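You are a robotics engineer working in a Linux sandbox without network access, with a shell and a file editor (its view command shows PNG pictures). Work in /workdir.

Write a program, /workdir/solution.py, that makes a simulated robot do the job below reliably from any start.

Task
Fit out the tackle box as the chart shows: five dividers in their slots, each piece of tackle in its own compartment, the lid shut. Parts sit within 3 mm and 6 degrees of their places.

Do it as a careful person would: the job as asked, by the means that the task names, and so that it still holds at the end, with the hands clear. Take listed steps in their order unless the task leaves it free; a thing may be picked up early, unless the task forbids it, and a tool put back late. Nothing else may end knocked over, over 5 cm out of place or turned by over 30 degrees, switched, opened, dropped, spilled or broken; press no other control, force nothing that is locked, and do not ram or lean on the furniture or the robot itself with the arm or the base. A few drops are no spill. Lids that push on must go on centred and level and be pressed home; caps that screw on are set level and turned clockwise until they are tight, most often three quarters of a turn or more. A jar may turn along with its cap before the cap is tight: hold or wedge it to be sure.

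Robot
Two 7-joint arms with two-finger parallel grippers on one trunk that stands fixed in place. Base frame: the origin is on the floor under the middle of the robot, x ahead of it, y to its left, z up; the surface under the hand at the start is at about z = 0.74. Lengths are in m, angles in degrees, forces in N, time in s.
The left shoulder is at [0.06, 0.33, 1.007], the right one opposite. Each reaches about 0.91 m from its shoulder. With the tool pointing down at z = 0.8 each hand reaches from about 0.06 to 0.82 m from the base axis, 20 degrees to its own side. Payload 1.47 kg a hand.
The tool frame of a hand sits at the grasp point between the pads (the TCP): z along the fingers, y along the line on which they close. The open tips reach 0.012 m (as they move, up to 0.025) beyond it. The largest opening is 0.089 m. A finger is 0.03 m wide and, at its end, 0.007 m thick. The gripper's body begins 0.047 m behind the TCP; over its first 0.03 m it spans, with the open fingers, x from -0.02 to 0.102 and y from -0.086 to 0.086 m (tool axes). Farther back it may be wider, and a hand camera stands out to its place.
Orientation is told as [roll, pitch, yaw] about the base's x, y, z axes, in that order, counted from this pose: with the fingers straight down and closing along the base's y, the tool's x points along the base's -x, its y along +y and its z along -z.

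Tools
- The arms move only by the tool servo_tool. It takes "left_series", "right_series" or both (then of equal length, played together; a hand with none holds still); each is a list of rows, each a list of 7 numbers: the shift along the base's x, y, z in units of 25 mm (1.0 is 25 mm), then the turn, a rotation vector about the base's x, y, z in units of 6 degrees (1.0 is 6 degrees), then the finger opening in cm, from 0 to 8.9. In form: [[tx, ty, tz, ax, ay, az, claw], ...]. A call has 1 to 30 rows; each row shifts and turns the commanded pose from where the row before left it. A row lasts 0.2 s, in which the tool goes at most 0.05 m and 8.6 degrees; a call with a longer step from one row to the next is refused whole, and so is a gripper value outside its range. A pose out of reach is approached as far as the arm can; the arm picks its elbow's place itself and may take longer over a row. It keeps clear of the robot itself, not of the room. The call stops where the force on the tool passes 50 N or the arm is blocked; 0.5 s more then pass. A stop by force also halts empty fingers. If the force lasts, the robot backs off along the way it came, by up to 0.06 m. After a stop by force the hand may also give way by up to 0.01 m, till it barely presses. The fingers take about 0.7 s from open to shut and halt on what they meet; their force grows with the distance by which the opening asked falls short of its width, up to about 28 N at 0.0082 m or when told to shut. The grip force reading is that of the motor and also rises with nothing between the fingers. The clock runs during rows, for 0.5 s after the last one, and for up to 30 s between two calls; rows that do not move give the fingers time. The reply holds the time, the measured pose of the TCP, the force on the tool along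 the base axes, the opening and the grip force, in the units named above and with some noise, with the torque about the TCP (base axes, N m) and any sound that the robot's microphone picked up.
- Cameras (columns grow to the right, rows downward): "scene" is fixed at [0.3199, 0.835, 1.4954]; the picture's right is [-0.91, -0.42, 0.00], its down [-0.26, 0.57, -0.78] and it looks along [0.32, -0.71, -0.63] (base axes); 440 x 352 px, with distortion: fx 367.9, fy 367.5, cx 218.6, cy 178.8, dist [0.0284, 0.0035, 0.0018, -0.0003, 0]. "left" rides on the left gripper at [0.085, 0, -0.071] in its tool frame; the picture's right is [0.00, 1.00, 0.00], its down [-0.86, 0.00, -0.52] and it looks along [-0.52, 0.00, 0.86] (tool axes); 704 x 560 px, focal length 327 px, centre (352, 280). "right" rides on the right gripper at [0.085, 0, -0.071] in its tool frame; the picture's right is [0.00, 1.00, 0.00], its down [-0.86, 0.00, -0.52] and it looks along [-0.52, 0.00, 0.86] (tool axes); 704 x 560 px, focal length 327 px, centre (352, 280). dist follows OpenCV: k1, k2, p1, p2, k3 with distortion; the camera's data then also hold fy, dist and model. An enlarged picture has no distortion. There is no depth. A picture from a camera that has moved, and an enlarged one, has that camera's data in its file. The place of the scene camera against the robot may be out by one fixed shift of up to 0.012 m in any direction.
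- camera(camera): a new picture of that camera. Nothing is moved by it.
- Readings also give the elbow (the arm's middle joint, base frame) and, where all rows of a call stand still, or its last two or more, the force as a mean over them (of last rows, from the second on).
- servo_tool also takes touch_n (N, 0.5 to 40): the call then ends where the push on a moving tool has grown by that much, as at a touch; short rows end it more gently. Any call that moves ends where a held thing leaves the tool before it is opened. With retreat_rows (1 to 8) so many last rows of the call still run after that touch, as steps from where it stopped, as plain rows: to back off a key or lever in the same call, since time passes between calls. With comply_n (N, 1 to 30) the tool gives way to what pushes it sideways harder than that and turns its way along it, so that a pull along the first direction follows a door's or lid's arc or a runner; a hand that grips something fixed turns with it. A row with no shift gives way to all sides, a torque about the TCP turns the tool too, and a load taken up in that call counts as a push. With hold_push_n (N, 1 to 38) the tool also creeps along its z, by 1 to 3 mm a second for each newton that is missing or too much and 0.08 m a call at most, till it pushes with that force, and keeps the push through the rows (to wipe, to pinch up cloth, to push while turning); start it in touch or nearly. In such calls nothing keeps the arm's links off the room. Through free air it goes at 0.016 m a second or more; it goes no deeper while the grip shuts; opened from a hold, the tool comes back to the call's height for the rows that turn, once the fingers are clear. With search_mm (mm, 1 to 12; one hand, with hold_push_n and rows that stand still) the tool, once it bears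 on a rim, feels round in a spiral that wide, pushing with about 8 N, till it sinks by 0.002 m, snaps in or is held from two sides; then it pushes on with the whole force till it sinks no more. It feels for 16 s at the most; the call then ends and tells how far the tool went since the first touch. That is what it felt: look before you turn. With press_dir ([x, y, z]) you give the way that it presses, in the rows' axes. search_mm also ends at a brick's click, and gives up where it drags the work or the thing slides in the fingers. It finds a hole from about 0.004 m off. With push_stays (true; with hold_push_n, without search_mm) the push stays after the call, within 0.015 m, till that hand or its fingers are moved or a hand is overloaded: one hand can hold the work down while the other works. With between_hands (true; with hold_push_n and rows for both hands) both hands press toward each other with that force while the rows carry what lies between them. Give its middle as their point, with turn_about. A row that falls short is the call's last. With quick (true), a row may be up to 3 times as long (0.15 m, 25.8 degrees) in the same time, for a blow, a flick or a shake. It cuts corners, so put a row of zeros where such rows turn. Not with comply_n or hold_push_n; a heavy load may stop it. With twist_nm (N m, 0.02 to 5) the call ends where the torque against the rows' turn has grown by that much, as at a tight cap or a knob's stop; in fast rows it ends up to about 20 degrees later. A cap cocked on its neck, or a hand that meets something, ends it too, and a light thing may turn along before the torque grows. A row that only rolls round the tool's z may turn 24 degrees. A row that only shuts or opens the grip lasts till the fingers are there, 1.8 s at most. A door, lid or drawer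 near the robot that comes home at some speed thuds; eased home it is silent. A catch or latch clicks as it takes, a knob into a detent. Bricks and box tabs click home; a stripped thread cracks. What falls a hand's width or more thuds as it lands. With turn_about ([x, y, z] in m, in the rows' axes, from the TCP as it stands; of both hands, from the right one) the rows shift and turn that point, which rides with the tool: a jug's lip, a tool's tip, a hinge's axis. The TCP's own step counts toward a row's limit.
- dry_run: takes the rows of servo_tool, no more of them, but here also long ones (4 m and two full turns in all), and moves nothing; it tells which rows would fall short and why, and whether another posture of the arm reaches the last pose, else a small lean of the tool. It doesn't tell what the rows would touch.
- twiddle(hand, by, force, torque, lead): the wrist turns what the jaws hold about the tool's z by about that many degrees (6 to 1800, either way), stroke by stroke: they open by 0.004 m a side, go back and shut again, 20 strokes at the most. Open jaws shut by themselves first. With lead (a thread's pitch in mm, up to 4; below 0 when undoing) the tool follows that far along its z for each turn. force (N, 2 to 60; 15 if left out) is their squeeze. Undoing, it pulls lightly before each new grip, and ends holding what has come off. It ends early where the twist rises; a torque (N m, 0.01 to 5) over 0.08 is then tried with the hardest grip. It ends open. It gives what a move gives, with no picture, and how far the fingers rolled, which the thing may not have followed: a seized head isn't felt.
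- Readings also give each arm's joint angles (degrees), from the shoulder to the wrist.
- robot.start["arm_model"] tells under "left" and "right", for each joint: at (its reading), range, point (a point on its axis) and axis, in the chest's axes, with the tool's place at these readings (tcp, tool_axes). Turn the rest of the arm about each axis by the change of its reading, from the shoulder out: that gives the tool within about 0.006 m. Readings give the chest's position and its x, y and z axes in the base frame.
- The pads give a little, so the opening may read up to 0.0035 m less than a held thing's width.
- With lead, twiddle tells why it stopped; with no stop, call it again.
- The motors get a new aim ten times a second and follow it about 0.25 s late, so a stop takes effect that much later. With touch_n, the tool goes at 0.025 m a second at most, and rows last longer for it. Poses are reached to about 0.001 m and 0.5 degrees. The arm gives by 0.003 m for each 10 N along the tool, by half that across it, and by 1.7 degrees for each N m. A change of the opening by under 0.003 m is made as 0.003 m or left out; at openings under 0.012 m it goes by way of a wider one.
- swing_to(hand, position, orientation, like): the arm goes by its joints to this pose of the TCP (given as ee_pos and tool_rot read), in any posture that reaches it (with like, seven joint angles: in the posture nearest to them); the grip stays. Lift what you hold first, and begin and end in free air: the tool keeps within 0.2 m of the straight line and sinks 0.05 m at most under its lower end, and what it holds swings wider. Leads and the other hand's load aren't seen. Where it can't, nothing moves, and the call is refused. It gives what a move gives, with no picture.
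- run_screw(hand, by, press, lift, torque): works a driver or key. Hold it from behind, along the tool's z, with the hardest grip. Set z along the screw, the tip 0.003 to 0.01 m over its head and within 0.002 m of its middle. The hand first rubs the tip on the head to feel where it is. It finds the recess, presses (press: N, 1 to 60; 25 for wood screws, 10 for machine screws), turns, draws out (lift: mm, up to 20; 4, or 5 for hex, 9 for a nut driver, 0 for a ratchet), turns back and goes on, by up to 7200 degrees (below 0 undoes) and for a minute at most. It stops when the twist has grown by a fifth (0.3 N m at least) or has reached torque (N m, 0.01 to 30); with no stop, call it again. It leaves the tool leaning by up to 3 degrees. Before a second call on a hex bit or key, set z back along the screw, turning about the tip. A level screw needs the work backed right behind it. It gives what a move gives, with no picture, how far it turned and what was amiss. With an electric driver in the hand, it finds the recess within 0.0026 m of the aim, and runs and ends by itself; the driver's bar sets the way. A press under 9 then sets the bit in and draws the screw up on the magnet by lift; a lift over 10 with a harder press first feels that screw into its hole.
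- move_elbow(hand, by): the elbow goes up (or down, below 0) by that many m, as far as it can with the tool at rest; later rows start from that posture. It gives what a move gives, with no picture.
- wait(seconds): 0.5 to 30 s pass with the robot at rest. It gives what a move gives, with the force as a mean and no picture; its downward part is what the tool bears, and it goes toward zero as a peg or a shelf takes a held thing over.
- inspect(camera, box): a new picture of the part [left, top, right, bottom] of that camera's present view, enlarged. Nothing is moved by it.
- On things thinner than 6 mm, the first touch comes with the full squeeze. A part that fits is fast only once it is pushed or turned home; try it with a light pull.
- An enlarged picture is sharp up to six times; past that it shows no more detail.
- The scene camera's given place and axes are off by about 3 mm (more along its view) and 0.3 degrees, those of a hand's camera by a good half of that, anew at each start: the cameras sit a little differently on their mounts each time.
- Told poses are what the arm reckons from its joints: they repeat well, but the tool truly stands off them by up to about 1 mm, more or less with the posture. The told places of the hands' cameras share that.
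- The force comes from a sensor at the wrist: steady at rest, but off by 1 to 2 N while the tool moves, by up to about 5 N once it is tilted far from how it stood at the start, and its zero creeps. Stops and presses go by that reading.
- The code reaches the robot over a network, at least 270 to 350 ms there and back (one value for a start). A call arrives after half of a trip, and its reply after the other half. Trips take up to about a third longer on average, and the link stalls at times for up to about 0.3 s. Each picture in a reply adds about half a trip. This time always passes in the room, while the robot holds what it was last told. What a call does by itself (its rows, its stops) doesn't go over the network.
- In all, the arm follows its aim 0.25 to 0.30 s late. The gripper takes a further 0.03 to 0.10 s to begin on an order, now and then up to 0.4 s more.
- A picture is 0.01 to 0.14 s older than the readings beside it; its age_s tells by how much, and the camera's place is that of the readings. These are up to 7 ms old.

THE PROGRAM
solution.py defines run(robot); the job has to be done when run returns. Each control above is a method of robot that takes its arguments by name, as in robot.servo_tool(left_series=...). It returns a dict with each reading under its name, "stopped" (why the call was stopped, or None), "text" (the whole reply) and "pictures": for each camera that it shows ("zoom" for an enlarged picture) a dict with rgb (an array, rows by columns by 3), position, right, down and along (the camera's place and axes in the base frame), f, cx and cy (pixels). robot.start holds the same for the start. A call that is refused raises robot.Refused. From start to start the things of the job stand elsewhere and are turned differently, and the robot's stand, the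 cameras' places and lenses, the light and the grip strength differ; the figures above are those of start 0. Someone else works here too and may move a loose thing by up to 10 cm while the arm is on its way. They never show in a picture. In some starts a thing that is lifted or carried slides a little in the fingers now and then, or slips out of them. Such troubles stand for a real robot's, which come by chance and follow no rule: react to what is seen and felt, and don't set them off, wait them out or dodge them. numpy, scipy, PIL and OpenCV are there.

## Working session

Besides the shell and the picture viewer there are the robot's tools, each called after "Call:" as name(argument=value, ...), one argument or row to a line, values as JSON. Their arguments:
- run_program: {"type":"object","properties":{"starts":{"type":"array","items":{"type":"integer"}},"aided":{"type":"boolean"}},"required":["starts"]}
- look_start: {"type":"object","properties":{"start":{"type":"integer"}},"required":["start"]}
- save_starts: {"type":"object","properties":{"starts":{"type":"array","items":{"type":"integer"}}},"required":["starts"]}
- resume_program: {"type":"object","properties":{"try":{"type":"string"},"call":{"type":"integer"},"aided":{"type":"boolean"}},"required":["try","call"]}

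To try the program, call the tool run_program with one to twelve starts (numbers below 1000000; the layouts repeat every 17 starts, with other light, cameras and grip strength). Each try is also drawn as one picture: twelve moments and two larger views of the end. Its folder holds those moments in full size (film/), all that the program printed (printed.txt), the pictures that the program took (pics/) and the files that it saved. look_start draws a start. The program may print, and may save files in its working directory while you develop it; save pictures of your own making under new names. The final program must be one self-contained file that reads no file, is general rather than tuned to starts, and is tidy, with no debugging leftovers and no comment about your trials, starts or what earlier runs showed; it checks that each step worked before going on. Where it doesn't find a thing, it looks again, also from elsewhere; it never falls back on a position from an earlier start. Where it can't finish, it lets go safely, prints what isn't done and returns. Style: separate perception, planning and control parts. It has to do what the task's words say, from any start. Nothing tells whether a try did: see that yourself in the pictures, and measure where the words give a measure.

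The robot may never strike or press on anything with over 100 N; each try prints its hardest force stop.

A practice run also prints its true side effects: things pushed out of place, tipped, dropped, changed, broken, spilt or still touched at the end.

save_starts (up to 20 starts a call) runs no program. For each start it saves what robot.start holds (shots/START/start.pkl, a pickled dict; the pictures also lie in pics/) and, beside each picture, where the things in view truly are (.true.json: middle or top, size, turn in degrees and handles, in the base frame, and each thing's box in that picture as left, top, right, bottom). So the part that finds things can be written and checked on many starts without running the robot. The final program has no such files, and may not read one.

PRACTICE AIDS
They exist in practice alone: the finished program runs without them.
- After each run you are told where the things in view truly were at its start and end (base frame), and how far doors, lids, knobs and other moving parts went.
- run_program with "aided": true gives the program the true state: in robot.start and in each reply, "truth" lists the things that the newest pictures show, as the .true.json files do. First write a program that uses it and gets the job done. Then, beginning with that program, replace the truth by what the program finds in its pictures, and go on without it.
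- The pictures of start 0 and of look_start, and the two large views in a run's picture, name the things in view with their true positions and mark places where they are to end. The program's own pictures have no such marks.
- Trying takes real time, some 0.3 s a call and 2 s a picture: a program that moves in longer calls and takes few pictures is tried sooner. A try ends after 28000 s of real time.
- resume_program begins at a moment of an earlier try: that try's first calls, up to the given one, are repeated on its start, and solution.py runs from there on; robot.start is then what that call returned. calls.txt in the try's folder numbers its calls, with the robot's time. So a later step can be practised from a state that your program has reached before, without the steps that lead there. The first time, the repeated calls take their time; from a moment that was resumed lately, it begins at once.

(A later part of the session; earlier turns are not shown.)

```bash
cd /workdir && cat src/a_head.py src/e_things.py
```

```text
"""Fits out a tackle box as its chart shows: dividers, then tackle, then the lid.

The file has six parts: geometry, the models of the things, perception, planning, control, and the job itself.
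Lengths are in metres and angles in degrees.
"""
import heapq
from collections import Counter
from dataclasses import dataclass, field, replace
from functools import cached_property, lru_cache, partial, reduce
from itertools import islice, product, takewhile

import cv2
import numpy as np
from scipy import ndimage
from scipy.optimize import least_squares, linear_sum_assignment
from scipy.spatial import ConvexHull
from scipy.spatial.transform import Rotation

# ======================================================================================================================
# Geometry
# ======================================================================================================================

UP = np.array([0.0, 0.0, 1.0])
FINGERS_DOWN = np.diag([-1.0, 1.0, -1.0])


def turn(vector):
    """The rotation matrix of a rotation vector."""
    return cv2.Rodrigues(np.radians(np.asarray(vector, float)))[0]


def turn_vector(matrix):
    return Rotation.from_matrix(matrix).as_rotvec(degrees=True)


def spin(yaw):
    return turn(UP * yaw)


def unit(vector):
    return np.asarray(vector, float) / np.linalg.norm(vector)


def wrap(angle, period=360.0):
    return (angle + period / 2) % period - period / 2


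def cross(a, b):
    return np.array([a[1] * b[2] - a[2] * b[1], a[2] * b[0] - a[0] * b[2], a[0] * b[1] - a[1] * b[0]])


def angle_between(a, b):
    return float(np.degrees(np.arctan2(np.linalg.norm(cross(a, b)), np.dot(a, b))))


def heading(vector):
    return float(np.degrees(np.arctan2(vector[1], vector[0])))


def swing(source, target):
    """The shortest rotation vector that takes one direction to another."""
    axis = cross(source, target)
    return axis / max(np.linalg.norm(axis), 1e-12) * angle_between(source, target)


def grid(*axes):
    return np.stack(np.meshgrid(*axes, indexing="ij"), -1).reshape(-1, len(axes))


@dataclass(frozen=True, eq=False)
class Pose:
    """A frame: its origin p and the matrix R whose columns are its axes."""
    p: np.ndarray = field(default_factory=lambda: np.zeros(3))
    R: np.ndarray = field(default_factory=lambda: np.eye(3))

    def __matmul__(self, other):
        return Pose(self.p + self.R @ other.p, self.R @ other.R)

    def inverse(self):
        return Pose(-self.R.T @ self.p, self.R.T)

    def apply(self, points):
        return np.asarray(points, float) @ self.R.T + self.p

    def local(self, points):
        return (np.asarray(points, float) - self.p) @ self.R

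    def shifted(self, vector):
        return Pose(self.p + vector, self.R)

    def turned(self, vector):
        """Turned about its own origin by a rotation vector given in the base's axes."""
        return Pose(self.p, turn(vector) @ self.R)

    def raised(self, height):
        return self.shifted(UP * height)

    def at_height(self, z):
        return self.raised(z - self.p[2])

    def turned_about(self, point, vector):
        return Pose(point + turn(vector) @ (self.p - point), turn(vector) @ self.R)

    def apart(self, other):
        """The distance and the angle between two poses."""
        return float(np.linalg.norm(self.p - other.p)), float(np.linalg.norm(turn_vector(self.R @ other.R.T)))

    @property
    def yaw(self):
        return heading(self.R[:, 0])


def level_pose(x, y, z, yaw):
    return Pose(np.array([x, y, z], float), spin(yaw))


def tool_pose(position, yaw=0.0, pitch=0.0, roll=0.0):
    """A tool pose with the fingers down; a positive pitch swings the finger tips toward the hand camera's side."""
    return Pose(np.array(position, float), spin(yaw) @ turn([0, pitch, 0]) @ turn([roll, 0, 0]) @ FINGERS_DOWN)


def lean_and_yaw(matrix):
    """Splits a tool's orientation into a yaw of the upright tool and a lean (a rotation vector) after it."""
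    lean = swing(-UP, matrix[:, 2])
    return lean, heading((turn(-lean) @ matrix @ FINGERS_DOWN)[:, 0])


# ---- Loose things ----------------------------------------------------------------------------------------------------

@dataclass(eq=False)
class Sighting:
    """Where a thing was seen, and how well its outline there matches the views (0 to 1; 0 for a mere guess)."""
    kind: Kind
    pose: Pose
    match: float = 0.0
    views: tuple = ()

    def adopt(self, other):
        self.pose, self.match, self.views = other.pose, other.match, other.views

    def distance(self, points):
        local = self.pose.local(points)
        return np.min([(local @ faces[:, :3].T + faces[:, 3]).max(-1) for faces in self.kind.faces], 0)


def outlines(view, kind, pose):
    """The convex outline of each of the thing's parts in the picture."""
    pixels = [view.project(pose.apply(part)) for part in kind.parts]
    return [part[cv2.convexHull(part.astype(np.float32), returnPoints=False)[:, 0]] for part in pixels]


def outline_distance(view, kind, pose, pixels):
    """How far, in mm, the pixels lie outside the thing's outline."""
    distances = []
    for corners in outlines(view, kind, pose):
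        normals = (np.roll(corners, -1, 0) - corners) @ [[0, -1], [1, 0]]
        normals /= np.linalg.norm(normals, axis=1, keepdims=True) + 1e-9
        distances.append((pixels @ normals.T - (corners * normals).sum(1)).max(1))
    return np.min(distances, 0) * 1000 * view.depth(pose.p) / view.focal


def drawn(view, kind, pose, margin=0.0):
    """The mask of the pixels that the thing, grown by a margin, would cover."""
    mask, width = np.zeros(view.val.shape, np.uint8), round(2 * margin * view.focal / max(view.depth(pose.p), 0.03))
    for corners in outlines(view, kind, pose):
        corners = np.round(np.clip(corners, -4000, 4000) * 8).astype(np.int32)
        cv2.fillConvexPoly(mask, corners, 1, shift=3)
        if width > 1:
            cv2.polylines(mask, [corners], True, 1, width, shift=3)
    return mask > 0


def disc(pixels):
    return cv2.getStructuringElement(cv2.MORPH_ELLIPSE, (2 * int(max(pixels, 1)) + 1,) * 2)


def silhouette(view, kind, pose, reach):
    """The mask of what shows of the thing within reach of where it is expected.

    That is its own colour, and whatever is joined to it and unlike the ground round about.
    """
    near = drawn(view, kind, pose, reach)
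    own = near & view.own_colour(kind)
    mask = own.copy()
    if kind.mottled and own.any() and not near.all():
        ring, ground = drawn(view, kind, pose, reach + 0.005) & ~near, np.zeros((TINTS, TINTS), np.float32)
        np.add.at(ground, tuple(view.tint[ring].T), 1)
        common = cv2.GaussianBlur(ground, (0, 0), 1) > 0.002 * ground.sum()
        mask[near] |= ndimage.distance_transform_edt(~common)[tuple(view.tint[near].T)] > 1.5
        mask[near] |= (view.sat[near] < 0.16) & (view.val[near] > 1.3 * np.percentile(view.val[ring], 80))
    size = view.focal / max(view.depth(pose.p), 0.03) / 1000
    mask = cv2.morphologyEx(cv2.medianBlur(mask.astype(np.uint8), 3), cv2.MORPH_CLOSE, disc(size))
    _, labels = cv2.connectedComponents(mask)
    votes = np.bincount(labels[own & drawn(view, kind, pose, reach / 2)], minlength=2)
    votes[0] = 0
    return np.isin(labels, np.flatnonzero(votes > 0.05 * votes.max()))


def border(view, kind, pose, reach, blocks):
    """Up to some 120 pixels on the true border of the thing's silhouette."""
    contours, _ = cv2.findContours(silhouette(view, kind, pose, reach).astype(np.uint8), cv2.RETR_EXTERNAL,
                                   cv2.CHAIN_APPROX_NONE)
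    pixels = np.concatenate([np.zeros((0, 1, 2), int), *contours])[:, 0]
    inner = cv2.erode(drawn(view, kind, pose, reach).astype(np.uint8), disc(1))
    pixels = pixels[inner[pixels[:, 1], pixels[:, 0]] > 0][::len(pixels) // 120 + 1].astype(float)
    return pixels[is_shown(view, kind, pose, pixels, blocks)]


def is_shown(view, kind, pose, pixels, blocks):
    """At which of the pixels nothing stands between the camera and the thing."""
    front = Block(pose, kind.half).grown(0.004).entry(view.camera.p, view.rays(pixels)) + 0.007
    return ~view.hidden(pixels, np.minimum(front, view.depth(pose.p) + min(kind.half[1:].max(), 0.01)), blocks)


def overlap(view, kind, pose, blocks):
    """The shares of the thing's outline that show its colours and its silhouette, and that should show it."""
    model, seen = drawn(view, kind, pose), silhouette(view, kind, pose, 0.008)
    white = np.zeros_like(model)
    if kind.form == "long" and seen.any():  # A dark back looks like shade, a white belly like the floor.
        level = np.median(view.val[seen])
        white = model & (view.sat < 0.16) & (view.val > max(0.9 * level, 0.45))
        seen |= white | (model & (view.val < 0.5 * level))
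    if kind.form != "plate":
        seen = ndimage.binary_fill_holes(seen)
    rows, columns = np.nonzero(model | seen)
    stride = len(rows) // 1500 + 1
    shown = is_shown(view, kind, pose, np.column_stack([columns, rows])[::stride].astype(float), blocks)
    at = rows[::stride][shown], columns[::stride][shown]
    whole = max(model.sum(), *(cv2.contourArea(corners.astype(np.float32)) for corners in outlines(view, kind, pose)))
    own = (model & view.own_colour(kind))[at].sum()
    return np.array([own + min(white[at].sum(), 2 * own), (model & seen)[at].sum(), shown.sum()]) * stride / (whole + 1)


def match(views, kind, pose, blocks=()):
    coloured, common, union = np.sum([overlap(view, kind, pose, blocks) for view in views], 0)
    return float(min(common, coloured / kind.coloured) / (union + 0.08))


def fit_thing(views, kind, guess, slack, blocks=(), reaches=(0.012, 0.004), axes=None):
    """The sighting near a guess whose outline fits the views.

    slack tells how far off the guess may be, in mm along and degrees about the axes (its own if none are given).
    """
    axes = guess.R if axes is None else axes

    def pose(v):
        return guess.turned(axes @ v[3:]).shifted(axes @ v[:3] / 1000)

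    def misfit(v):
        off = np.concatenate([outline_distance(view, kind, pose(v), pixels) for view, pixels in zip(views, borders)])
        return np.concatenate([soft * np.arcsinh(off / soft), 2 * v / slack])

    values, views = np.zeros(6), [view for view in views if view.faces(guess.p, kind.half.max())]
    for reach in reaches:
        borders, soft = [border(view, kind, pose(values), reach, blocks) for view in views], 125 * reach
        if sum(map(len, borders)) < 12:
            return Sighting(kind, guess)
        values = least_squares(lambda v: misfit(v - 100), values + 100, method="lm", diff_step=1e-4, xtol=1e-5,
                               ftol=1e-3, max_nfev=150).x - 100
    return Sighting(kind, pose(values), match(views, kind, pose(values), blocks), tuple(views))


LYING_SLACK = np.array([20, 20, 0.05, 0.1, 0.1, 20])


def slack_of(kind, views):
    """How far off a guess at a thing that lies about may be; one view alone tells little about its height."""
    slack = {"long": [20, 20, 4, 3, 10, 30], "round": [20, 20, 4, 12, 12, 5], "plate": [20, 20, 4, 10, 10, 30],
             "board": [50, 50, 0.1, 0.1, 0.1, 30]}[kind.form]
    return np.array(slack, float) * (1 if len(views) > 1 else np.array([1, 1, 0.1, 0.3, 0.3, 1]))


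def postures(kind, middle, yaw):
    """The ways in which a thing may lie whose colour shows round a middle, stretched along a yaw."""
    if kind.form == "long":
        return [level_pose(*middle, yaw + flip) @ Pose(np.array([-kind.mark, 0, 0])) for flip in (0, 180)]
    if kind.form == "round":
        tilts = [(way, 30 if kind is SPOOL else 90) for way in range(0, 360, 60)]
        tilts += [(way, 90) for way in range(0, 180, 45) if kind is SPOOL]
        return [Pose(middle)] + [Pose(middle, spin(way) @ turn([0, tilt, 0])) for way, tilt in tilts]
    return [level_pose(*middle, yaw), *(Pose(middle, spin(yaw + way) @ turn([90, 0, 0])) for way in (0, 90))]


def colour_patches(view, kind, blocks=()):
    """The middle, on the level at which things lie, and the yaw of each patch of the kind's colour and size."""
    own = cv2.morphologyEx(view.own_colour(kind).astype(np.uint8), cv2.MORPH_OPEN, np.ones((2, 2)))
    _, labels, stats, middles = cv2.connectedComponentsWithStats(cv2.morphologyEx(own, cv2.MORPH_CLOSE, disc(1)))
    level, found = BOARD_Z + 0.004, []
    for index in np.flatnonzero(stats[1:, cv2.CC_STAT_AREA] > 20) + 1:
        middle = view.on_level(middles[index], level)
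        depth = view.depth(middle)
        share = stats[index, cv2.CC_STAT_AREA] * (depth / view.focal) ** 2 / (4 * np.prod(np.sort(kind.half)[1:]))
        least = 0.025 if kind.form == "long" else 0.2 * kind.coloured
        if (least < share < 2 and (WORK_AREA[0] < middle[:2]).all() and (middle[:2] < WORK_AREA[1]).all()
                and not view.hidden(middles[index][None], depth, blocks)[0]):
            points = view.on_level(np.argwhere(labels == index)[:, ::-1], level)
            found.append((points.mean(0), heading(np.linalg.eigh(np.cov(points[:, :2].T))[1][:, 1]), share))
    return [patch[:2] for patch in sorted(found, key=lambda patch: abs(np.log(patch[2] / 0.7)))[:6]]


def label_votes(views, tub):
    """How much more the end of the tub toward its z looks like the one with the white label than the other does.

    A label is white from every side, unlike a base that mirrors a lamp.
    """
    votes = {-1: [], 1: []}
    for view, end in product(views, votes):
        spots = tub.apply(grid(*[np.linspace(-0.006, 0.006, 5)] * 2, [end * TUB.half[2]]))
        facing = end * tub.R[:, 2] @ unit(view.camera.p - spots[12])
        if facing > 0.15 and not view.hidden(view.project(spots), view.depth(spots)).all():
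            votes[end].append(facing * (view.sample(view.sat < 0.18, spots).mean() - 0.3))
    return min(votes[1], default=0.0) - min(votes[-1], default=0.0)


def eye_votes(views, kind, pose):
    """How much more the end of a lure toward its x looks like the one with the eye than the other does."""
    votes, (place, across, colour) = 0.0, kind.eye
    for view, end in product(views, (-1, 1)):
        spots = grid(end * place + np.linspace(-0.006, 0.006, 13), np.linspace(-across, across, 11), [0.0])
        spots = pose.apply(spots) + 0.005 * unit(view.camera.p - pose.p)
        ring = view.colour(*colour) & (view.val > 0.85 * np.median(view.sample(view.val, spots)))
        votes += end * view.sample(ring, spots).mean()
    return votes


def right_way_round(views, thing):
    """The sighting, turned end for end if its marks call for that where its outline doesn't tell."""
    if thing.kind is TUB and label_votes(views, thing.pose) < 0:
        return replace(thing, pose=thing.pose @ Pose(R=turn([180, 0, 0])))
    if thing.kind.eye and eye_votes(views, thing.kind, thing.pose) < -0.02:
        return replace(thing, pose=thing.pose @ Pose(R=spin(180)))
    return thing


def search_thing(views, kind, blocks=()):
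< truncated lines 336-379 >
...e turned the shortest way to one in which the thing can lie or stand on level ground."""
    if kind.form == "long":
        return level_pose(*pose.p, pose.yaw) @ Pose(R=turn([0, kind.pitch, 0]))
    axes = pose.R.T[2 if kind.form == "round" else 0:]
    return pose.turned(swing(max([*axes, *-axes], key=lambda axis: axis[2]), UP))


def settle(views, thing, levels, blocks):
    """The sighting refined by knowing that a thing lies on one of the levels, and flat unless it looks otherwise."""
    kind, pose = thing.kind, thing.pose
    flat = flattened(kind, pose)
    if kind.form == "long":
        pose = level_pose(*pose.p, pose.yaw) @ Pose(R=turn([0, np.degrees(np.arcsin(-pose.R[2, 0])), 0]))
    tilt = flat.apart(pose)[1]
    if tilt < 35 and (kind is DIVIDER or len(levels) == 1):
        lying = max((fit_thing(views, kind, kind.resting(flat, level), LYING_SLACK, blocks, (0.007, 0.004), np.eye(3))
                     for level in levels), key=lambda one: one.match)
        if lying.match > thing.match - 0.04:
            return lying
    if tilt < (30 if kind is SINKER else 12 if kind.form == "round" else 4):
        pose = flat
    lowest = pose.apply(kind.points)[:, 2].min()
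    level = min(levels, key=lambda z: abs(z + 0.001 - lowest))
    lying, gap = fit_lying(views, kind, kind.resting(pose, level), blocks), abs(level + 0.001 - lowest)
    return lying if gap < 0.0045 or (gap < 0.01 and lying.match > thing.match - 0.08) else thing


def settle_spool(views, spool, rests, blocks):
    """The sighting of the spool in the best of the rests, as its outline tells little of its tilt; else None."""
    lying = max((fit_lying(views, SPOOL, rest, blocks) for rest in rests),
                key=lambda one: one.match - np.arccos(min(abs(one.pose.R[:, 2] @ spool.pose.R[:, 2]), 1)) / 5)
    return lying if lying.match > spool.match - 0.06 else None


def fit_lying(views, kind, pose, blocks):
    """The sighting near a pose whose height and tilt are known."""
    return fit_thing(views, kind, pose, LYING_SLACK, blocks, (0.004,), np.eye(3))


def edge_scores(view, kind, pose, others, blocks):
    """How well the thing's outline, moved from a pose to each of some others close by, parts light from dark."""
    contours, _ = cv2.findContours(drawn(view, kind, pose).astype(np.uint8), cv2.RETR_LIST, cv2.CHAIN_APPROX_NONE)
    pixels = np.concatenate([np.zeros((0, 1, 2)), *contours])[:, 0]
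    normals = (np.roll(pixels, -3, 0) - np.roll(pixels, 3, 0)) @ [[0, 1], [-1, 0]]
    normals *= 0.001 * view.focal / view.depth(pose.p) / (np.linalg.norm(normals, axis=1, keepdims=True) + 1e-9)
    pairs = np.array([pixels - normals, pixels + normals])[:, is_shown(view, kind, pose, pixels, blocks)]
    pairs = pose.local(view.on_level(pairs[:, ::len(pixels) // 150 + 1], pose.p[2]))
    points = np.array([other.apply(pairs) for other in others])
    light, own = view.sample(np.log(view.val + 0.05), points), view.sample(view.own_colour(kind), points)
    return (np.clip(light[:, 0] - light[:, 1], 0, 0.3) + 0.1 * (own[:, 0] - own[:, 1])).sum(1)


def eyelet_scores(view, kind, pose, others, blocks):
    """How well bright spots fit the eyelets at a lure's ends, when it is moved from a pose to each of some others."""
    ends = np.outer([kind.points[:, 0].min() - 0.001, kind.points[:, 0].max() + 0.001], [1, 0, 0])
    ends = ends[~view.hidden(view.project(pose.apply(ends)), view.depth(pose.apply(ends)) - 0.004, blocks)]
    size, light = 0.0013 * view.focal / view.depth(pose.p), np.log(view.rgb.min(2) + 0.05)
    spots = cv2.GaussianBlur(light, (0, 0), size) - cv2.GaussianBlur(light, (0, 0), 2 * size)
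    return 10 * np.clip(view.sample(spots, np.array([other.apply(ends) for other in others])), 0, 0.3).sum(1)


def sharpened(views, thing, blocks):
    """The sighting of a piece of tackle in the box, refined by its edges, as colours bleed over the dark floor."""
    if thing.kind in (DIVIDER, SINKER):
        return stand_sinker(views, thing) or thing
    kind, pose, shifts = thing.kind, thing.pose, np.linspace(-0.004, 0.004, 17)
    measures = (edge_scores, eyelet_scores) if kind in LURES else (edge_scores,)
    if kind.form == "round":  # Only its top is lit.
        heights = kind.points @ pose.R[2]
        kind = replace(kind, parts=(kind.points[heights > heights.max() - 0.004],))
    moves = grid(shifts, shifts, [0.0], np.linspace(-5, 5, 11) if kind.form == "long" else [0.0])
    others = [pose.turned(UP * move[3]).shifted(move[:3]) for move in moves]
    scores = sum(measure(view.enlarged or view, kind, pose, others, blocks) for measure in measures for view in views)
    best = moves[scores >= scores.max() - 0.05 * abs(scores.max())].mean(0)
    return replace(thing, pose=pose.turned(UP * best[3]).shifted(best[:3]))


CIRCLE = np.array([spin(angle)[:, 0] for angle in range(0, 360, 15)])


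def brass_scores(view, points):
    """How plainly each of the points is a warm spot in an even surround, like the sinker's eyelet; 1 is plain."""
    level = np.log(view.rgb + 0.04)
    warmth = cv2.GaussianBlur(level[..., 0] - level[..., 2], (0, 0), 0.001 * view.focal / view.depth(points[0]))
    low, high = np.percentile(view.sample(warmth, points + 0.003 * CIRCLE[:, None]), (40, 75), 0)
    return (view.sample(warmth, points) - high - (high - low)) / 0.085


def stand_sinker(views, thing):
    """The sighting of a thing if it is the sinker upright on the box's floor, where its grey hardly shows; or None."""
    pose, shifts = SINKER.resting(Pose(thing.pose.p), FLOOR_Z), grid(*[np.linspace(-0.008, 0.008, 33)] * 2, [0.0])
    if thing.kind is not SINKER or pose.apart(thing.pose)[0] > 0.002:
        return None
    scores = np.min([brass_scores(view, pose.p + SINKER_EYELET + shifts) for view in views], 0)
    if scores.max() < 1:
        return None
    return Sighting(SINKER, pose.shifted(shifts[scores > 0.8 * scores.max()].mean(0)), 0.7, tuple(views))


def orient_sinker(views, sinker, blocks):
    """The sighting of the sinker, upright if its eyelet shows on top, else on its side; its outline hardly tells."""
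    def eyelet_score(pose):
        spots = pose.apply(SINKER_EYELET) + grid(*[np.linspace(-0.003, 0.003, 13)] * 2, [0.0])
        return max(brass_scores(view, spots).max() for view in views)

    def fit(axes, slack):
        return fit_thing(views, SINKER, Pose(sinker.pose.p, axes), np.array(slack), blocks, (0.006, 0.004))

    upright = fit(np.eye(3), [20, 20, 4, 0.1, 0.1, 0.1])
    if eyelet_score(upright.pose) > 1 and upright.match > sinker.match - 0.06:
        return upright
    lying = max((fit(spin(yaw) @ turn([0, SINKER_LYING, 0]), [4, 20, 20, 8, 5, 0.1]) for yaw in range(0, 360, 30)),
                key=lambda one: one.match + 0.04 * np.clip(eyelet_score(one.pose), 0, 2))
    return lying if lying.match > sinker.match - 0.08 else sinker


def stand_tub(views, tub, blocks):
    """The sighting of the tub upright on the box's floor, if the views show its label and rim that way; else None."""
    top = TUB.half[2] * UP

    def least_share(pose):
        label, rim = pose.p + top + 0.0088 * CIRCLE, pose.p + top + 0.012 * CIRCLE
        return min(min(view.sample(view.colour((0, 360), (0, 0.25), (0.25, 1)), label).mean(),
                       view.sample(view.own_colour(TUB), rim).mean() + 0.25) for view in views)

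    best = max((sharpened(views, replace(tub, pose=TUB.resting(Pose(point), FLOOR_Z)), blocks)
                for point in (tub.pose.p, tub.pose.apply(top))), key=lambda one: least_share(one.pose))
    return best if least_share(best.pose) > 0.7 else None


def sight_in_place(views, thing, blocks):
    """The sighting of a thing if the views show it about where it was seen before, else None."""
    kind = thing.kind
    now = (stand_sinker(views, thing)
           or fit_thing(views, kind, thing.pose, slack_of(kind, views[:1]), blocks, (0.007, 0.004)))
    shift, angle = now.pose.apart(thing.pose)
    shows = now.match > (0.2 if kind is DIVIDER else min(0.45, 0.7 * thing.match))
    return now if shows and shift < 0.007 and (angle < 12 or kind.form == "round") else None


def sight_held(views, kind, expected, axes, blocks):
    """The sighting of a thing between fingers that close along the y of the axes, along which it can't slide.

    A divider lies flat against them. Tackle is partly hidden or shaded there; it counts as having slid only where the
    views leave no doubt, and never as having slid upward.
    """
    play = 0.02 if kind is DIVIDER else 1.5
    seen = fit_thing(views, kind, expected, np.array([8, 0.7, 8, play, 10, play]), blocks, (0.012, 0.005, 0.0025), axes)
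    unmoved = Sighting(kind, expected, match(views, kind, expected, blocks))
    shift, angle = seen.pose.apart(expected)
    plain = (seen.match > unmoved.match + 0.1 and seen.pose.p[2] < expected.p[2] + 0.002
             and (kind.form == "round" or shift > 0.0065 or angle > 8))
    return seen if seen.match > 0.5 and (plain or kind is DIVIDER) else unmoved


def is_gone(views, thing, blocks):
    """Whether the views show the place of an earlier sighting without the thing."""
    facing = [view for view in views if view.faces(thing.pose.p, 0.0)]
    coloured, _, shown = sum((overlap(view, thing.kind, thing.pose, blocks) for view in facing), np.zeros(3))
    return thing.match == 0 or (shown > 0.6 and coloured < 0.3 * thing.kind.coloured * shown)


def is_part_of(thing, other):
    """Whether a sighting merely shows a part of another, better seen thing."""
    inside = other.distance(thing.pose.apply(thing.kind.rough_skin)) < 0.003
    return other.kind is not thing.kind and other.match > thing.match - 0.05 and inside.mean() > 0.55


def distinct(things):
    """The sightings without those that repeat an earlier one."""
    return [thing for number, thing in enumerate(things)
            if all(thing.pose.apart(earlier.pose)[0] > 0.025 for earlier in things[:number])]


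def sight_racked(views, rack, place, blocks):
    """The sighting of a divider at a place in the rack. It may lean there; the fingers will set it upright."""
    blocks = [*blocks, *rack_blocks(rack)[1:],
              *(Block(other, DIVIDER.half) for other in rack_places(rack) if other.apart(place)[0] > RACK_PITCH / 2)]
    foot = Pose(np.array([0, 0, 0.004 - DIVIDER.half[2]]))
    guess = max((place @ foot @ Pose(R=turn([lean, 0, 0])) @ foot.inverse() for lean in (0, -10, 10)),
                key=lambda pose: match(views, DIVIDER, pose, blocks))
    seen = fit_thing(views, DIVIDER, guess, np.array([4, 1, 0.05, 3, 0.1, 0.5]), blocks, (0.006, 0.003))
    along, across, _ = place.local((seen.pose @ foot).p)
    return replace(seen, pose=place.shifted(along * place.R[:, 0]), match=seen.match * (abs(across) < 0.0035))


def is_seated(views, seat, blocks):
    """Whether the views show a divider's top edge just where it lies when the divider is right down in a seat."""
    edge, verdicts = seat.apply(grid(np.linspace(-0.018, 0.018, 9), [0.0], [DIVIDER.half[2]])), []
    for view in views:
        across = unit(cross(seat.R[:, 0], view.camera.p - edge[4]))
        across *= np.copysign(1, across[2])
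        shown = edge[~view.hidden(view.project(edge), view.depth(edge) - 0.004, blocks)]
        if len(shown) > 4:
            margin = 0.003 + DIVIDER.half[1] * abs(across @ seat.R[:, 1]) + 2 * view.depth(edge[4]) / view.focal
            on = view.sample(view.own_colour(DIVIDER) | view.colour(*SHINING_EDGE), shown - 0.001 * across[2] * across)
            beyond = view.sample(view.own_colour(DIVIDER), shown + margin * across)
            verdicts.append(on.mean() > 0.5 and beyond.mean() < 0.3)
    return bool(verdicts) and all(verdicts)


def lid_angle(views, box):
    """How far the lid stands open, by where all the views show its tab; None if they don't."""
    tab = grid(np.linspace(-TAB_END + 0.002, -LID_LENGTH - 0.002, 4), np.linspace(-0.017, 0.017, 9), [0.002])
    angles = np.arange(0, 131.0)
    points = np.concatenate([lid_frame(box, angle).apply(tab) for angle in angles])
    yellow = [np.maximum(view.sample(view.own_colour(DIVIDER), points),
                         0.15 * view.hidden(view.project(points), view.depth(points))) for view in views]
    score = np.reshape(yellow, (len(views), len(angles), -1)).mean(2).prod(0) ** (1 / len(views))
    peak = (score > score.max() - 0.05) & (np.abs(angles - angles[score.argmax()]) < 5)
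    return float(angles[peak].mean()) if score.max() > 0.35 else None


PLAN_CELL = 0.003


def plan_of(views, colour, z, blocks=()):
    """A plan of the level z over the work area: 1 where most of the views that show a place show that colour there."""
    axes = [np.arange(low, high, PLAN_CELL) for low, high in WORK_AREA.T]
    points = np.pad(grid(*axes), ((0, 0), (0, 1)), constant_values=z)
    votes = sum((view.sample(view.colour(*colour), points, 0.5) - 0.5) * (view.depth(points) > 0.05)
                * ~view.hidden(view.project(points), view.depth(points), blocks) for view in views)
    return (votes > 0.1).reshape(len(axes[0]), -1).astype(np.uint8)


def bare_table(views):
    """A plan that tells how far round each place the views show nothing but the table's top."""
    plan = cv2.morphologyEx(plan_of(views, TABLE_WOOD, TABLE_Z), cv2.MORPH_CLOSE, disc(1))
    return ndimage.distance_transform_edt(np.pad(plan, 1))[1:-1, 1:-1] * PLAN_CELL


def find_board(views, kind, known, blocks):
    """The pose of a board of light wood: the known one, if any, unless the views clearly show another."""
    plan, cell = plan_of(views, LIGHT_WOOD, BOARD_Z, blocks), PLAN_CELL
    plan = cv2.morphologyEx(cv2.morphologyEx(plan, cv2.MORPH_CLOSE, disc(1)), cv2.MORPH_OPEN, disc(3))
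    sightings = []
    for contour in cv2.findContours(plan, cv2.RETR_EXTERNAL, cv2.CHAIN_APPROX_NONE)[0]:
        if 0.4 < cv2.contourArea(contour) * cell ** 2 / (4 * kind.half[0] * kind.half[1]) < 1.7:
            middle, _, yaw = cv2.minAreaRect((contour[:, 0, ::-1] * cell + WORK_AREA[0]).astype(np.float32))
            sightings += [fit_thing(views, kind, level_pose(*middle, BOARD_Z - kind.half[2], wrap(yaw + way, 180)),
                                    slack_of(kind, views), blocks, (0.03, 0.012, 0.004)) for way in (0, 90)]
    best, least = max(sightings, key=lambda sighting: sighting.match, default=None), 0.6
    if best and known is not None and best.pose.apart(known)[0] > 0.01:
        facing = [view for view in views if view.faces(known.p, kind.half.max())]
        least = max(least, match(facing, kind, known, blocks) + 0.1 if facing else 0.0)
    return best.pose if best and best.match > least else known


def follow_board(views, kind, pose, blocks):
    """The pose of a board that was seen before, refined if the views show it there."""
    if pose is None or not any(view.faces(pose.p, 0.0) for view in views):
        return pose
    seen = fit_thing(views, kind, pose, np.array([5, 5, 0.1, 0.1, 0.1, 3]), blocks)
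    return seen.pose if seen.match > 0.78 else pose
```

```bash
cd /workdir && cat src/q_job.py src/p_handle.py
```

```text
# ======================================================================================================================
# The job
# ======================================================================================================================

FACE_ON, ASLANT = (90, 75, 60), (60, 72, 50, 85)
BOX_STEP = 0.045


class Job:
    """The steps of the task in their order, each tried again after a setback."""

    def __init__(self, robot):
        self.rig = Rig(robot)
        self.scene = Scene()
        self.mover = Mover(self.rig, self.scene)
        self.scout = Scout(self.mover)
        self.handler = Handler(self.scout)
        self.tried = Counter()

    def attempt(self, step, *arguments):
        """What a step gives, or None after a setback."""
        try:
            return step(*arguments)
        except (Setback, ValueError, cv2.error) as setback:
            print(f"Setback: {setback}.")
            self.tried["search"] += isinstance(setback, Lost)
            return None

    def persist(self, step, *arguments, tries=14):
        """Repeats a step until it tells that its aim is met; gives up once a thing is lost or the lid has latched."""
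        self.handler.failed.clear()
        self.tried.clear()
        for _ in range(tries):
            if self.rig.clicked and self.scene.chart:
                self.attempt(self.scout.look_at_lid)
            if self.tried["search"] or self.scene.lid <= LID_SHUT:
                break
            if self.attempt(step, *arguments):
                return True
            self.free_hands()
        return False

    def free_hands(self):
        """Sets down whatever the hands still hold, notes where a lost thing should be looked for, and backs out."""
        for hand in self.rig.hands:
            if hand.load is not None and hand.holds(hand.load.width):
                rests = table_rests(self.scene, hand.load.kind, hand.pose @ hand.load.pose)
                self.attempt(self.handler.put_on_table, hand, rests)
            if hand.load is not None and hand.holds(hand.load.width):
                self.attempt(self.handler.put_down_here, hand)
            if hand.load is not None:
                self.scene.things.append(Sighting(hand.load.kind, (hand.pose @ hand.load.pose).at_height(BOARD_Z)))
                hand.load = None
            self.attempt(self.mover.back_out, hand)

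    def get_ready(self):
        self.scout.balance_colours()
        self.scout.find_box()
        self.scout.calibrate(self.rig.left)
        self.scout.read_chart()
        self.scout.survey(self.rig.left, [DIVIDER])
        self.scout.calibrate(self.rig.right)
        self.scout.survey(self.rig.right, TACKLE)
        return True

    def place(self, thing, rests_in):
        """Brings a thing to one of its rests in the box and gives the hand that did it; None if there's no way."""
        bearings = FACE_ON if thing.kind is DIVIDER else ASLANT
        self.handler.draw_box_near()
        plan = self.handler.choose(thing, rests_in(self.scene.box), bearings)
        if plan is None:
            return None
        hand, grasp, release = plan
        self.handler.pick(hand, thing, grasp)
        self.tried["entry"] += 1
        self.handler.bring_to_box(hand, release, bearings)
        self.handler.put_in_box(hand, rests_in, release)
        return hand

    def set_out(self, thing):
        """Moves a thing to where it lies better for the hands; tells whether there was a way."""
        plans = (self.handler.choose(thing, table_rests(self.scene, thing.kind, thing.pose, thing, righting))
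                 for righting in (True, False))
        plan = next(filter(None, plans), None)
        if plan is None:
            return False
        hand, grasp, release = plan
        self.tried["set out"] += 1
        self.handler.pick(hand, thing, grasp)
        self.handler.put_on_table(hand, [release.rest])
        return True

    def draw_free(self, thing):
        """Draws a thing that can't be gripped where it lies a little way into the open, or the box away from it."""
        for hand in self.scout.hands_for(thing.pose.p):
            if self.handler.drag(hand, thing, list(open_places(hand.reach, thing, self.scene))):
                return
        self.handler.failed.clear()
        thing.views = ()
        if self.scene.is_behind_box(thing.pose.p) and self.scene.is_bare_before_box(BOX_STEP):
            self.handler.draw_box_near(BOX_STEP)
        raise Setback(f"no way to take the {thing.kind.name} was found")

    def tidy(self, thing, cell):
        """Improves how a thing lies in its compartment; tells whether anything was done.

        A thing is taken up and put in anew if it is turned wrongly, if drawing didn't bring it near enough, or if it is
        the float, which only rolls when it is drawn.
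        """
        self.tried["tidying"] += 1
        kind, box, count = thing.kind, self.scene.box, self.tried["tidying"]
        if count > (5 if sits_right(thing, box, cell) else 9):
            return False
        neat = neat_pose(thing, box, cell)
        shift, angle = neat.apart(thing.pose)
        untidy = shift > (0.0016 if count < 3 else 0.0022) or angle > 4
        stubborn = count % 3 == 0 and shift > PLACE_SHIFT
        anew = not faces_right(thing, box, cell) or (untidy if kind is FLOAT else stubborn)
        if anew and self.place(thing, lambda now: compartment_rests(now, cell, kind)):
            return True
        return untidy and any(self.handler.drag(hand, thing, [(0.0, neat)]) for hand in self.scout.hands_for(neat.p))

    def fit_divider(self, slot):
        """Takes a divider one step toward a slot; tells whether one sits there."""
        scene = self.scene
        if self.tried.pop("entry", 0):
            self.scout.check_slot(slot)
        if slot in scene.seated:
            return True
        thing = self.scout.find(DIVIDER)
        if scene.is_over_box(thing.pose.p):
            self.scout.check_slot(slot, thing.views)
            if slot in scene.seated:
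                return True
        hand = self.place(thing, lambda box: slot_rests(box, *slot))
        if hand:
            hand.grip(WIDE_OPEN)
            self.scout.check_slot(slot, self.scout.watch(hand, divider_seat(scene.box, *slot).p, 3.0))
            del self.tried["entry"]
        elif not self.set_out(thing):
            self.draw_free(thing)
        return slot in scene.seated

    def pack(self, kind, if_easy):
        """Takes a piece of tackle one step toward its compartment; if_easy leaves it where that needs a detour."""
        scene, cell = self.scene, self.scene.chart.compartments[kind]
        thing = self.scout.find(kind)
        if scene.is_packed(kind):
            tidied = self.tidy(thing, cell)
            thing.views = ()
            return not tidied
        if self.place(thing, lambda box: compartment_rests(box, cell, kind)):
            return False
        if if_easy and not scene.is_over_box(thing.pose.p):
            return True
        if not (self.tried["set out"] < 4 and self.set_out(thing)
                or self.place(thing, lambda box: compartment_rests(box, cell, kind, rough=True))):
            self.draw_free(thing)
        return False

    def review(self):
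        self.scout.review_box()
        return True

    def shut(self):
        self.scout.look_at_lid()
        if self.scene.lid > LID_SHUT:
            self.handler.draw_box_near()
            self.handler.shut_lid()
            self.scout.look_at_lid()
        return self.scene.lid <= LID_SHUT

    def do(self):
        scene = self.scene
        if not self.persist(self.get_ready, tries=3):
            return
        for _ in range(2):
            for slot in sorted(scene.chart.slots, key=lambda slot: -slot[1]):
                self.persist(self.fit_divider, slot)
            for if_easy, kind in product((True, False), TACKLE):
                if not scene.is_packed(kind):
                    self.persist(self.pack, kind, if_easy)
            self.persist(self.review, tries=2)
            if not self.missing():
                self.persist(self.shut, tries=5)
                return

    def missing(self):
        """What isn't in its place in the box."""
        scene = self.scene
        if scene.chart is None:
            return ["the dividers", "the tackle"]
        return ([f"the divider in lane {lane + 1}, slot {slot}" for lane, slot in scene.chart.slots
                 if (lane, slot) not in scene.seated]
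                + [f"the {kind.name}" for kind in TACKLE if not scene.is_packed(kind)])

    def askew(self):
        """What lies in its compartment but not near enough to its place."""
        scene = self.scene
        return [f"lining up the {kind.name}" for kind in TACKLE if scene.is_packed(kind)
                and not sits_right(scene.things_of(kind)[0], scene.box, scene.chart.compartments[kind])]

    def finish(self):
        self.free_hands()
        for hand in self.rig.hands:
            self.attempt(self.mover.park, hand)
        undone = self.missing() + self.askew() + (["the lid"] if self.scene.lid > LID_SHUT else [])
        print(f"Not done: {'; '.join(undone)}." if undone else "The tackle box is fitted out and shut.")


def run(robot):
    job = Job(robot)
    try:
        job.do()
    finally:
        job.finish()

class Handler:
    """Picks things up, puts them down and works the lid."""

    def __init__(self, scout):
        self.scout, self.mover, self.rig, self.scene = scout, scout.mover, scout.rig, scout.scene
        self.failed = []

    def choose(self, thing, rests, bearings=()):
        """The best hand, grasp and release for bringing a thing to one of the rests, or None.

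        Grasps like one that has failed are left out. With bearings, the other hand is sent to watch the box.
        """
        refused = {hand: [] for hand in self.rig.hands}

        def plans(hand):
            unseen = all(view.side != hand.side for view in thing.views)
            transfers = plan_transfers(hand.reach, thing, rests, self.scene.obstacles(thing))
            for cost, (grasp, release) in islice(transfers, 150):
                if len(refused[hand]) > 7:
                    return
                yield cost + 4 * unseen, hand, grasp, release

        for _, hand, grasp, release in heapq.merge(*map(plans, self.rig.hands), key=lambda plan: plan[0]):
            if any(is_alike(grasp.tool, tool) for tool in self.failed + refused[hand]):
                continue
            self.mover.unwind(hand)
            self.mover.stand_by(hand, grasp.tool, bearings)
            if hand.can_reach(hand.reach.within(grasp.tool.raised(0.1)), grasp.tool, grasp.tool.raised(0.06),
                              release.tool.raised(0.05), release.tool):
                return hand, grasp, release
            refused[hand].append(grasp.tool)
        return None

    def pick(self, hand, thing, grasp):
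        """Takes a thing and lifts it."""
        name, width = thing.kind.name, grasp.load.width
        self.mover.travel(hand, grasp.tool.shifted(-0.065 * grasp.way_in), max(grasp.opening, 0.05))
        planned = thing.pose
        if not self.scout.confirm(hand, thing):
            self.failed.append(grasp.tool)
            raise Setback(f"the {name} has moved")
        tool = thing.pose @ planned.inverse() @ grasp.tool
        hand.grip(grasp.opening)
        stopped = hand.move(tool.shifted(-0.03 * grasp.way_in), touch_n=12) or hand.move(tool, step=0.005, touch_n=6)
        blocked = stopped and hand.pose.apart(tool)[0] > 0.003
        if not blocked:
            hand.grip(0.0)
        if blocked or not hand.holds(width):
            hand.grip(grasp.opening)
            hand.move(tool.shifted(-0.06 * grasp.way_in), step=0.02)
            thing.views = ()
            self.failed.append(grasp.tool)
            raise Setback(f"the fingers {'were blocked at' if blocked else 'missed'} the {name}")
        hand.load = grasp.load.slid(hand.pose.inverse() @ tool @ grasp.load.pose, hand.gap)
        self.scene.things.remove(thing)
        hand.move(hand.pose.shifted(-0.015 * grasp.way_in), hand.pose.shifted(-0.055 * grasp.way_in), step=0.012)
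        hand.check_load()

    def best_release(self, hand, rests, like=None):
        """The best release of the load into one of the rests; with like, the tool is turned about as in that one."""
        load = hand.load
        rests = [rest for rest in rests if like is None or (rest.pose @ load.pose.inverse()).apart(like.tool)[1] < 45]
        for _, release in plan_releases(hand.reach, load, rests, self.scene.obstacles()):
            return release
        raise Setback(f"the {load.kind.name} can't be put down as it sits in the fingers")

    def bring_to_box(self, hand, release, bearings):
        """Carries the load to over the front lane, and has the other hand check that the box is still there."""
        hover, box = hover_pose(release.tool, hand.load, 0.024), self.scene.box
        depth = box.local(hover.p)[0] - lane_x(0)
        if (depth > 0.03 and not self.scene.is_over_box(hand.pose.p)) or not self.mover.is_posted(hand.other, bearings):
            self.mover.travel(hand, hover.shifted(-depth * box.R[:, 0]))
            self.mover.post(hand.other, bearings)
            self.scout.check_box(hand.other)

    def line_up(self, hand, rests_in, release):
        """Holds the load over its place in the box until measuring both no longer changes the release."""
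        release = self.best_release(hand, rests_in(self.scene.box), release)
        for _ in range(4):
            hover = hover_pose(release.tool, hand.load, 0.014)
            self.mover.travel(hand, hover)
            measured = self.scout.in_hand(hand)
            hand.check_load()
            release = self.best_release(hand, rests_in(self.scene.box), release)
            shift, angle = hover_pose(release.tool, hand.load, 0.014).apart(hover)
            if shift < 0.005 and angle < 4 and (measured or hand.load.kind is not DIVIDER):
                return release
        raise Setback(f"the {hand.load.kind.name} couldn't be lined up with its place")

    def put_in_box(self, hand, rests_in, release):
        """Lowers the load into its place in the box and lets go; where it catches, tries a little to either side."""
        for aside in (0, 0, 0.001, -0.001):
            release, load = self.line_up(hand, rests_in, release), hand.load
            way = (tilted_entry(release.tool, load, self.scene.box) if load.kind is DIVIDER
                   else straight_entry(release, load))
            hand.move(*(pose.shifted(aside * self.scene.box.R[:, 0]) for pose in way), step=0.005, touch_n=6)
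            hand.check_load()
            short = hand.pose.p[2] - release.tool.p[2]
            if short < 0.003 or (load.kind is not DIVIDER and release.drop + short < GENTLE_DROP):
                self.let_go(hand, load.opening, release.drop + short)
                return
            hand.move(hand.pose.at_height(hover_pose(release.tool, load, 0.014).p[2]), step=0.01)
        raise Setback(f"the {hand.load.kind.name} didn't go in")

    def put_on_table(self, hand, rests):
        release = self.best_release(hand, rests)
        self.mover.travel(hand, release.tool.raised(0.025))
        hand.move(release.tool.raised(-0.001 * (release.drop == 0)), step=0.005, touch_n=4)
        hand.check_load()
        self.let_go(hand, hand.load.width + 0.012, release.drop)

    def put_down_here(self, hand):
        """Lowers the load straight down until it touches, and lets go."""
        tool = hand.pose
        hand.move(tool.raised(TABLE_Z - hand.load.points(tool)[:, 2].min()), step=0.005, touch_n=4)
        self.let_go(hand, hand.load.opening, 0.0)

    def let_go(self, hand, opening, drop):
        """Opens the fingers until they pinch nothing and lifts them clear; the load should fall by the drop."""
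        kind = hand.load.kind
        self.scene.things.append(Sighting(kind, (hand.pose @ hand.load.pose).raised(-drop)))
        hand.load = None
        snug = kind in SNUG and drop > 0.008
        hand.grip(max(opening, 0.0248) if snug else opening)
        for _ in range(3):
            if snug:  # Once it has dropped, the fingers have room to come away from the walls.
                hand.grip(0.0212)
            if not hand.is_pinching():
                break
            hand.grip(hand.gap + 0.004)
            hand.move(hand.pose.raised(0.003))
        hand.move(hand.pose.raised(0.01), hand.pose.raised(0.055), step=0.012)

    def drag(self, hand, thing, goals):
        """Presses the shut fingers on a thing and draws it to one of the goals; tells whether there was a way."""
        for goal, way in islice(plan_drags(hand.reach, thing, goals, self.scene.obstacles(thing)), 30):
            if any(is_alike(way[0], tool) for tool in self.failed):
                continue
            self.failed.append(way[0])
            self.mover.make_room(hand, way[0])
            if hand.can_reach(hand.reach.within(way[0].raised(0.1)), way[0], way[-1]):
                break
        else:
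            return False
        self.mover.travel(hand, way[0].raised(0.06), 0.05)
        thing.views = ()
        if not sight_in_place([hand.look()], thing, self.scene.screens(thing)):
            raise Setback(f"the {thing.kind.name} has moved")
        hand.grip(0.0)
        touched = hand.move(way[0].raised(0.03), touch_n=12) or hand.move(way[0].raised(-0.006), step=0.005, touch_n=4)
        height = hand.pose.p[2] - way[0].p[2]
        below_rim = RIM_Z - 0.004 - crest_of(thing)[2] if self.scene.is_over_box(thing.pose.p) else 0.0
        if touched and height < max(0.007, below_rim):
            hand.move(*(pose.raised(height) for pose in way[1:]), step=0.003, hold_push_n=4)
            thing.pose = goal
        thing.match = 0.0
        hand.move(hand.pose.raised(0.01), hand.pose.raised(0.055), step=0.012)
        return True

    def draw_box_near(self, least=0.0):
        """Draws the box toward the robot if it stands too far off, and by the least way in any case."""
        box = self.scene.box
        hand = min(self.rig.hands, key=lambda hand: np.linalg.norm(box.p - hand.reach.shoulder))
        way = plan_box_draw(hand.reach, box, least)
        if not way:
            return
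        self.mover.travel(hand, way[0].raised(0.08), WIDE_OPEN)
        seen = self.scout.check_box(hand)[1]
        if seen is not None and seen.apart(box)[0] < 0.008:
            hand.grip(0.0)
            if not (hand.move(way[0].raised(0.02), touch_n=12) or hand.move(way[0], step=0.005, touch_n=4)):
                hand.move(way[1], step=0.005, touch_n=15)
                self.scene.move_box(box.shifted(hand.pose.p - way[0].p + 0.016 * box.R[:, 0]))
            hand.move(hand.pose.shifted(0.004 * box.R[:, 0]), hand.pose.raised(0.08), step=0.012)
            hand.grip(WIDE_OPEN)
            self.scout.check_box(hand)
        raise Setback("the box had to be drawn nearer")

    def shut_lid(self):
        """Takes the lid's tab between the open fingers, leads it over and eases it down."""
        scene = self.scene
        options = [(cost, hand, way) for hand in self.rig.hands
                   for cost, way in plan_lid_ways(hand.reach, scene.box, scene.lid)]
        for _, hand, way in sorted(options, key=lambda option: option[0])[:24]:
            entry = way[0][0] @ Pose(np.array([0, 0, -0.05]))
            if not any(is_alike(entry, tool) for tool in self.failed) and hand.can_reach(
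                    hand.reach.within(entry.raised(0.03)), *(pose for pose, _ in way[::4]), way[-1][0]):
                break
        else:
            self.failed.clear()
            raise Setback("the lid is out of reach")
        self.failed.append(entry)
        self.mover.travel(hand, entry, way[0][1])
        if not hand.can_reach(*(pose for pose, _ in way[::4]), way[-1][0]):
            self.mover.park(hand, afresh=True)
            self.mover.travel(hand, entry, way[0][1])
        before = scene.box
        self.scout.watch(hand)
        if scene.box.apart(before)[0] > 0.008:
            raise Setback("the box has moved")
        poses, gaps = [scene.box @ before.inverse() @ pose for pose, _ in way], [gap for _, gap in way]
        stopped = hand.move(poses[0], step=0.006, touch_n=4) or hand.play(poses[1:], gaps[1:], touch_n=10)
        if stopped:
            hand.grip(hand.gap + 0.01)
        hand.move(hand.pose @ Pose(np.array([0, 0, -0.05])), step=0.01)
```

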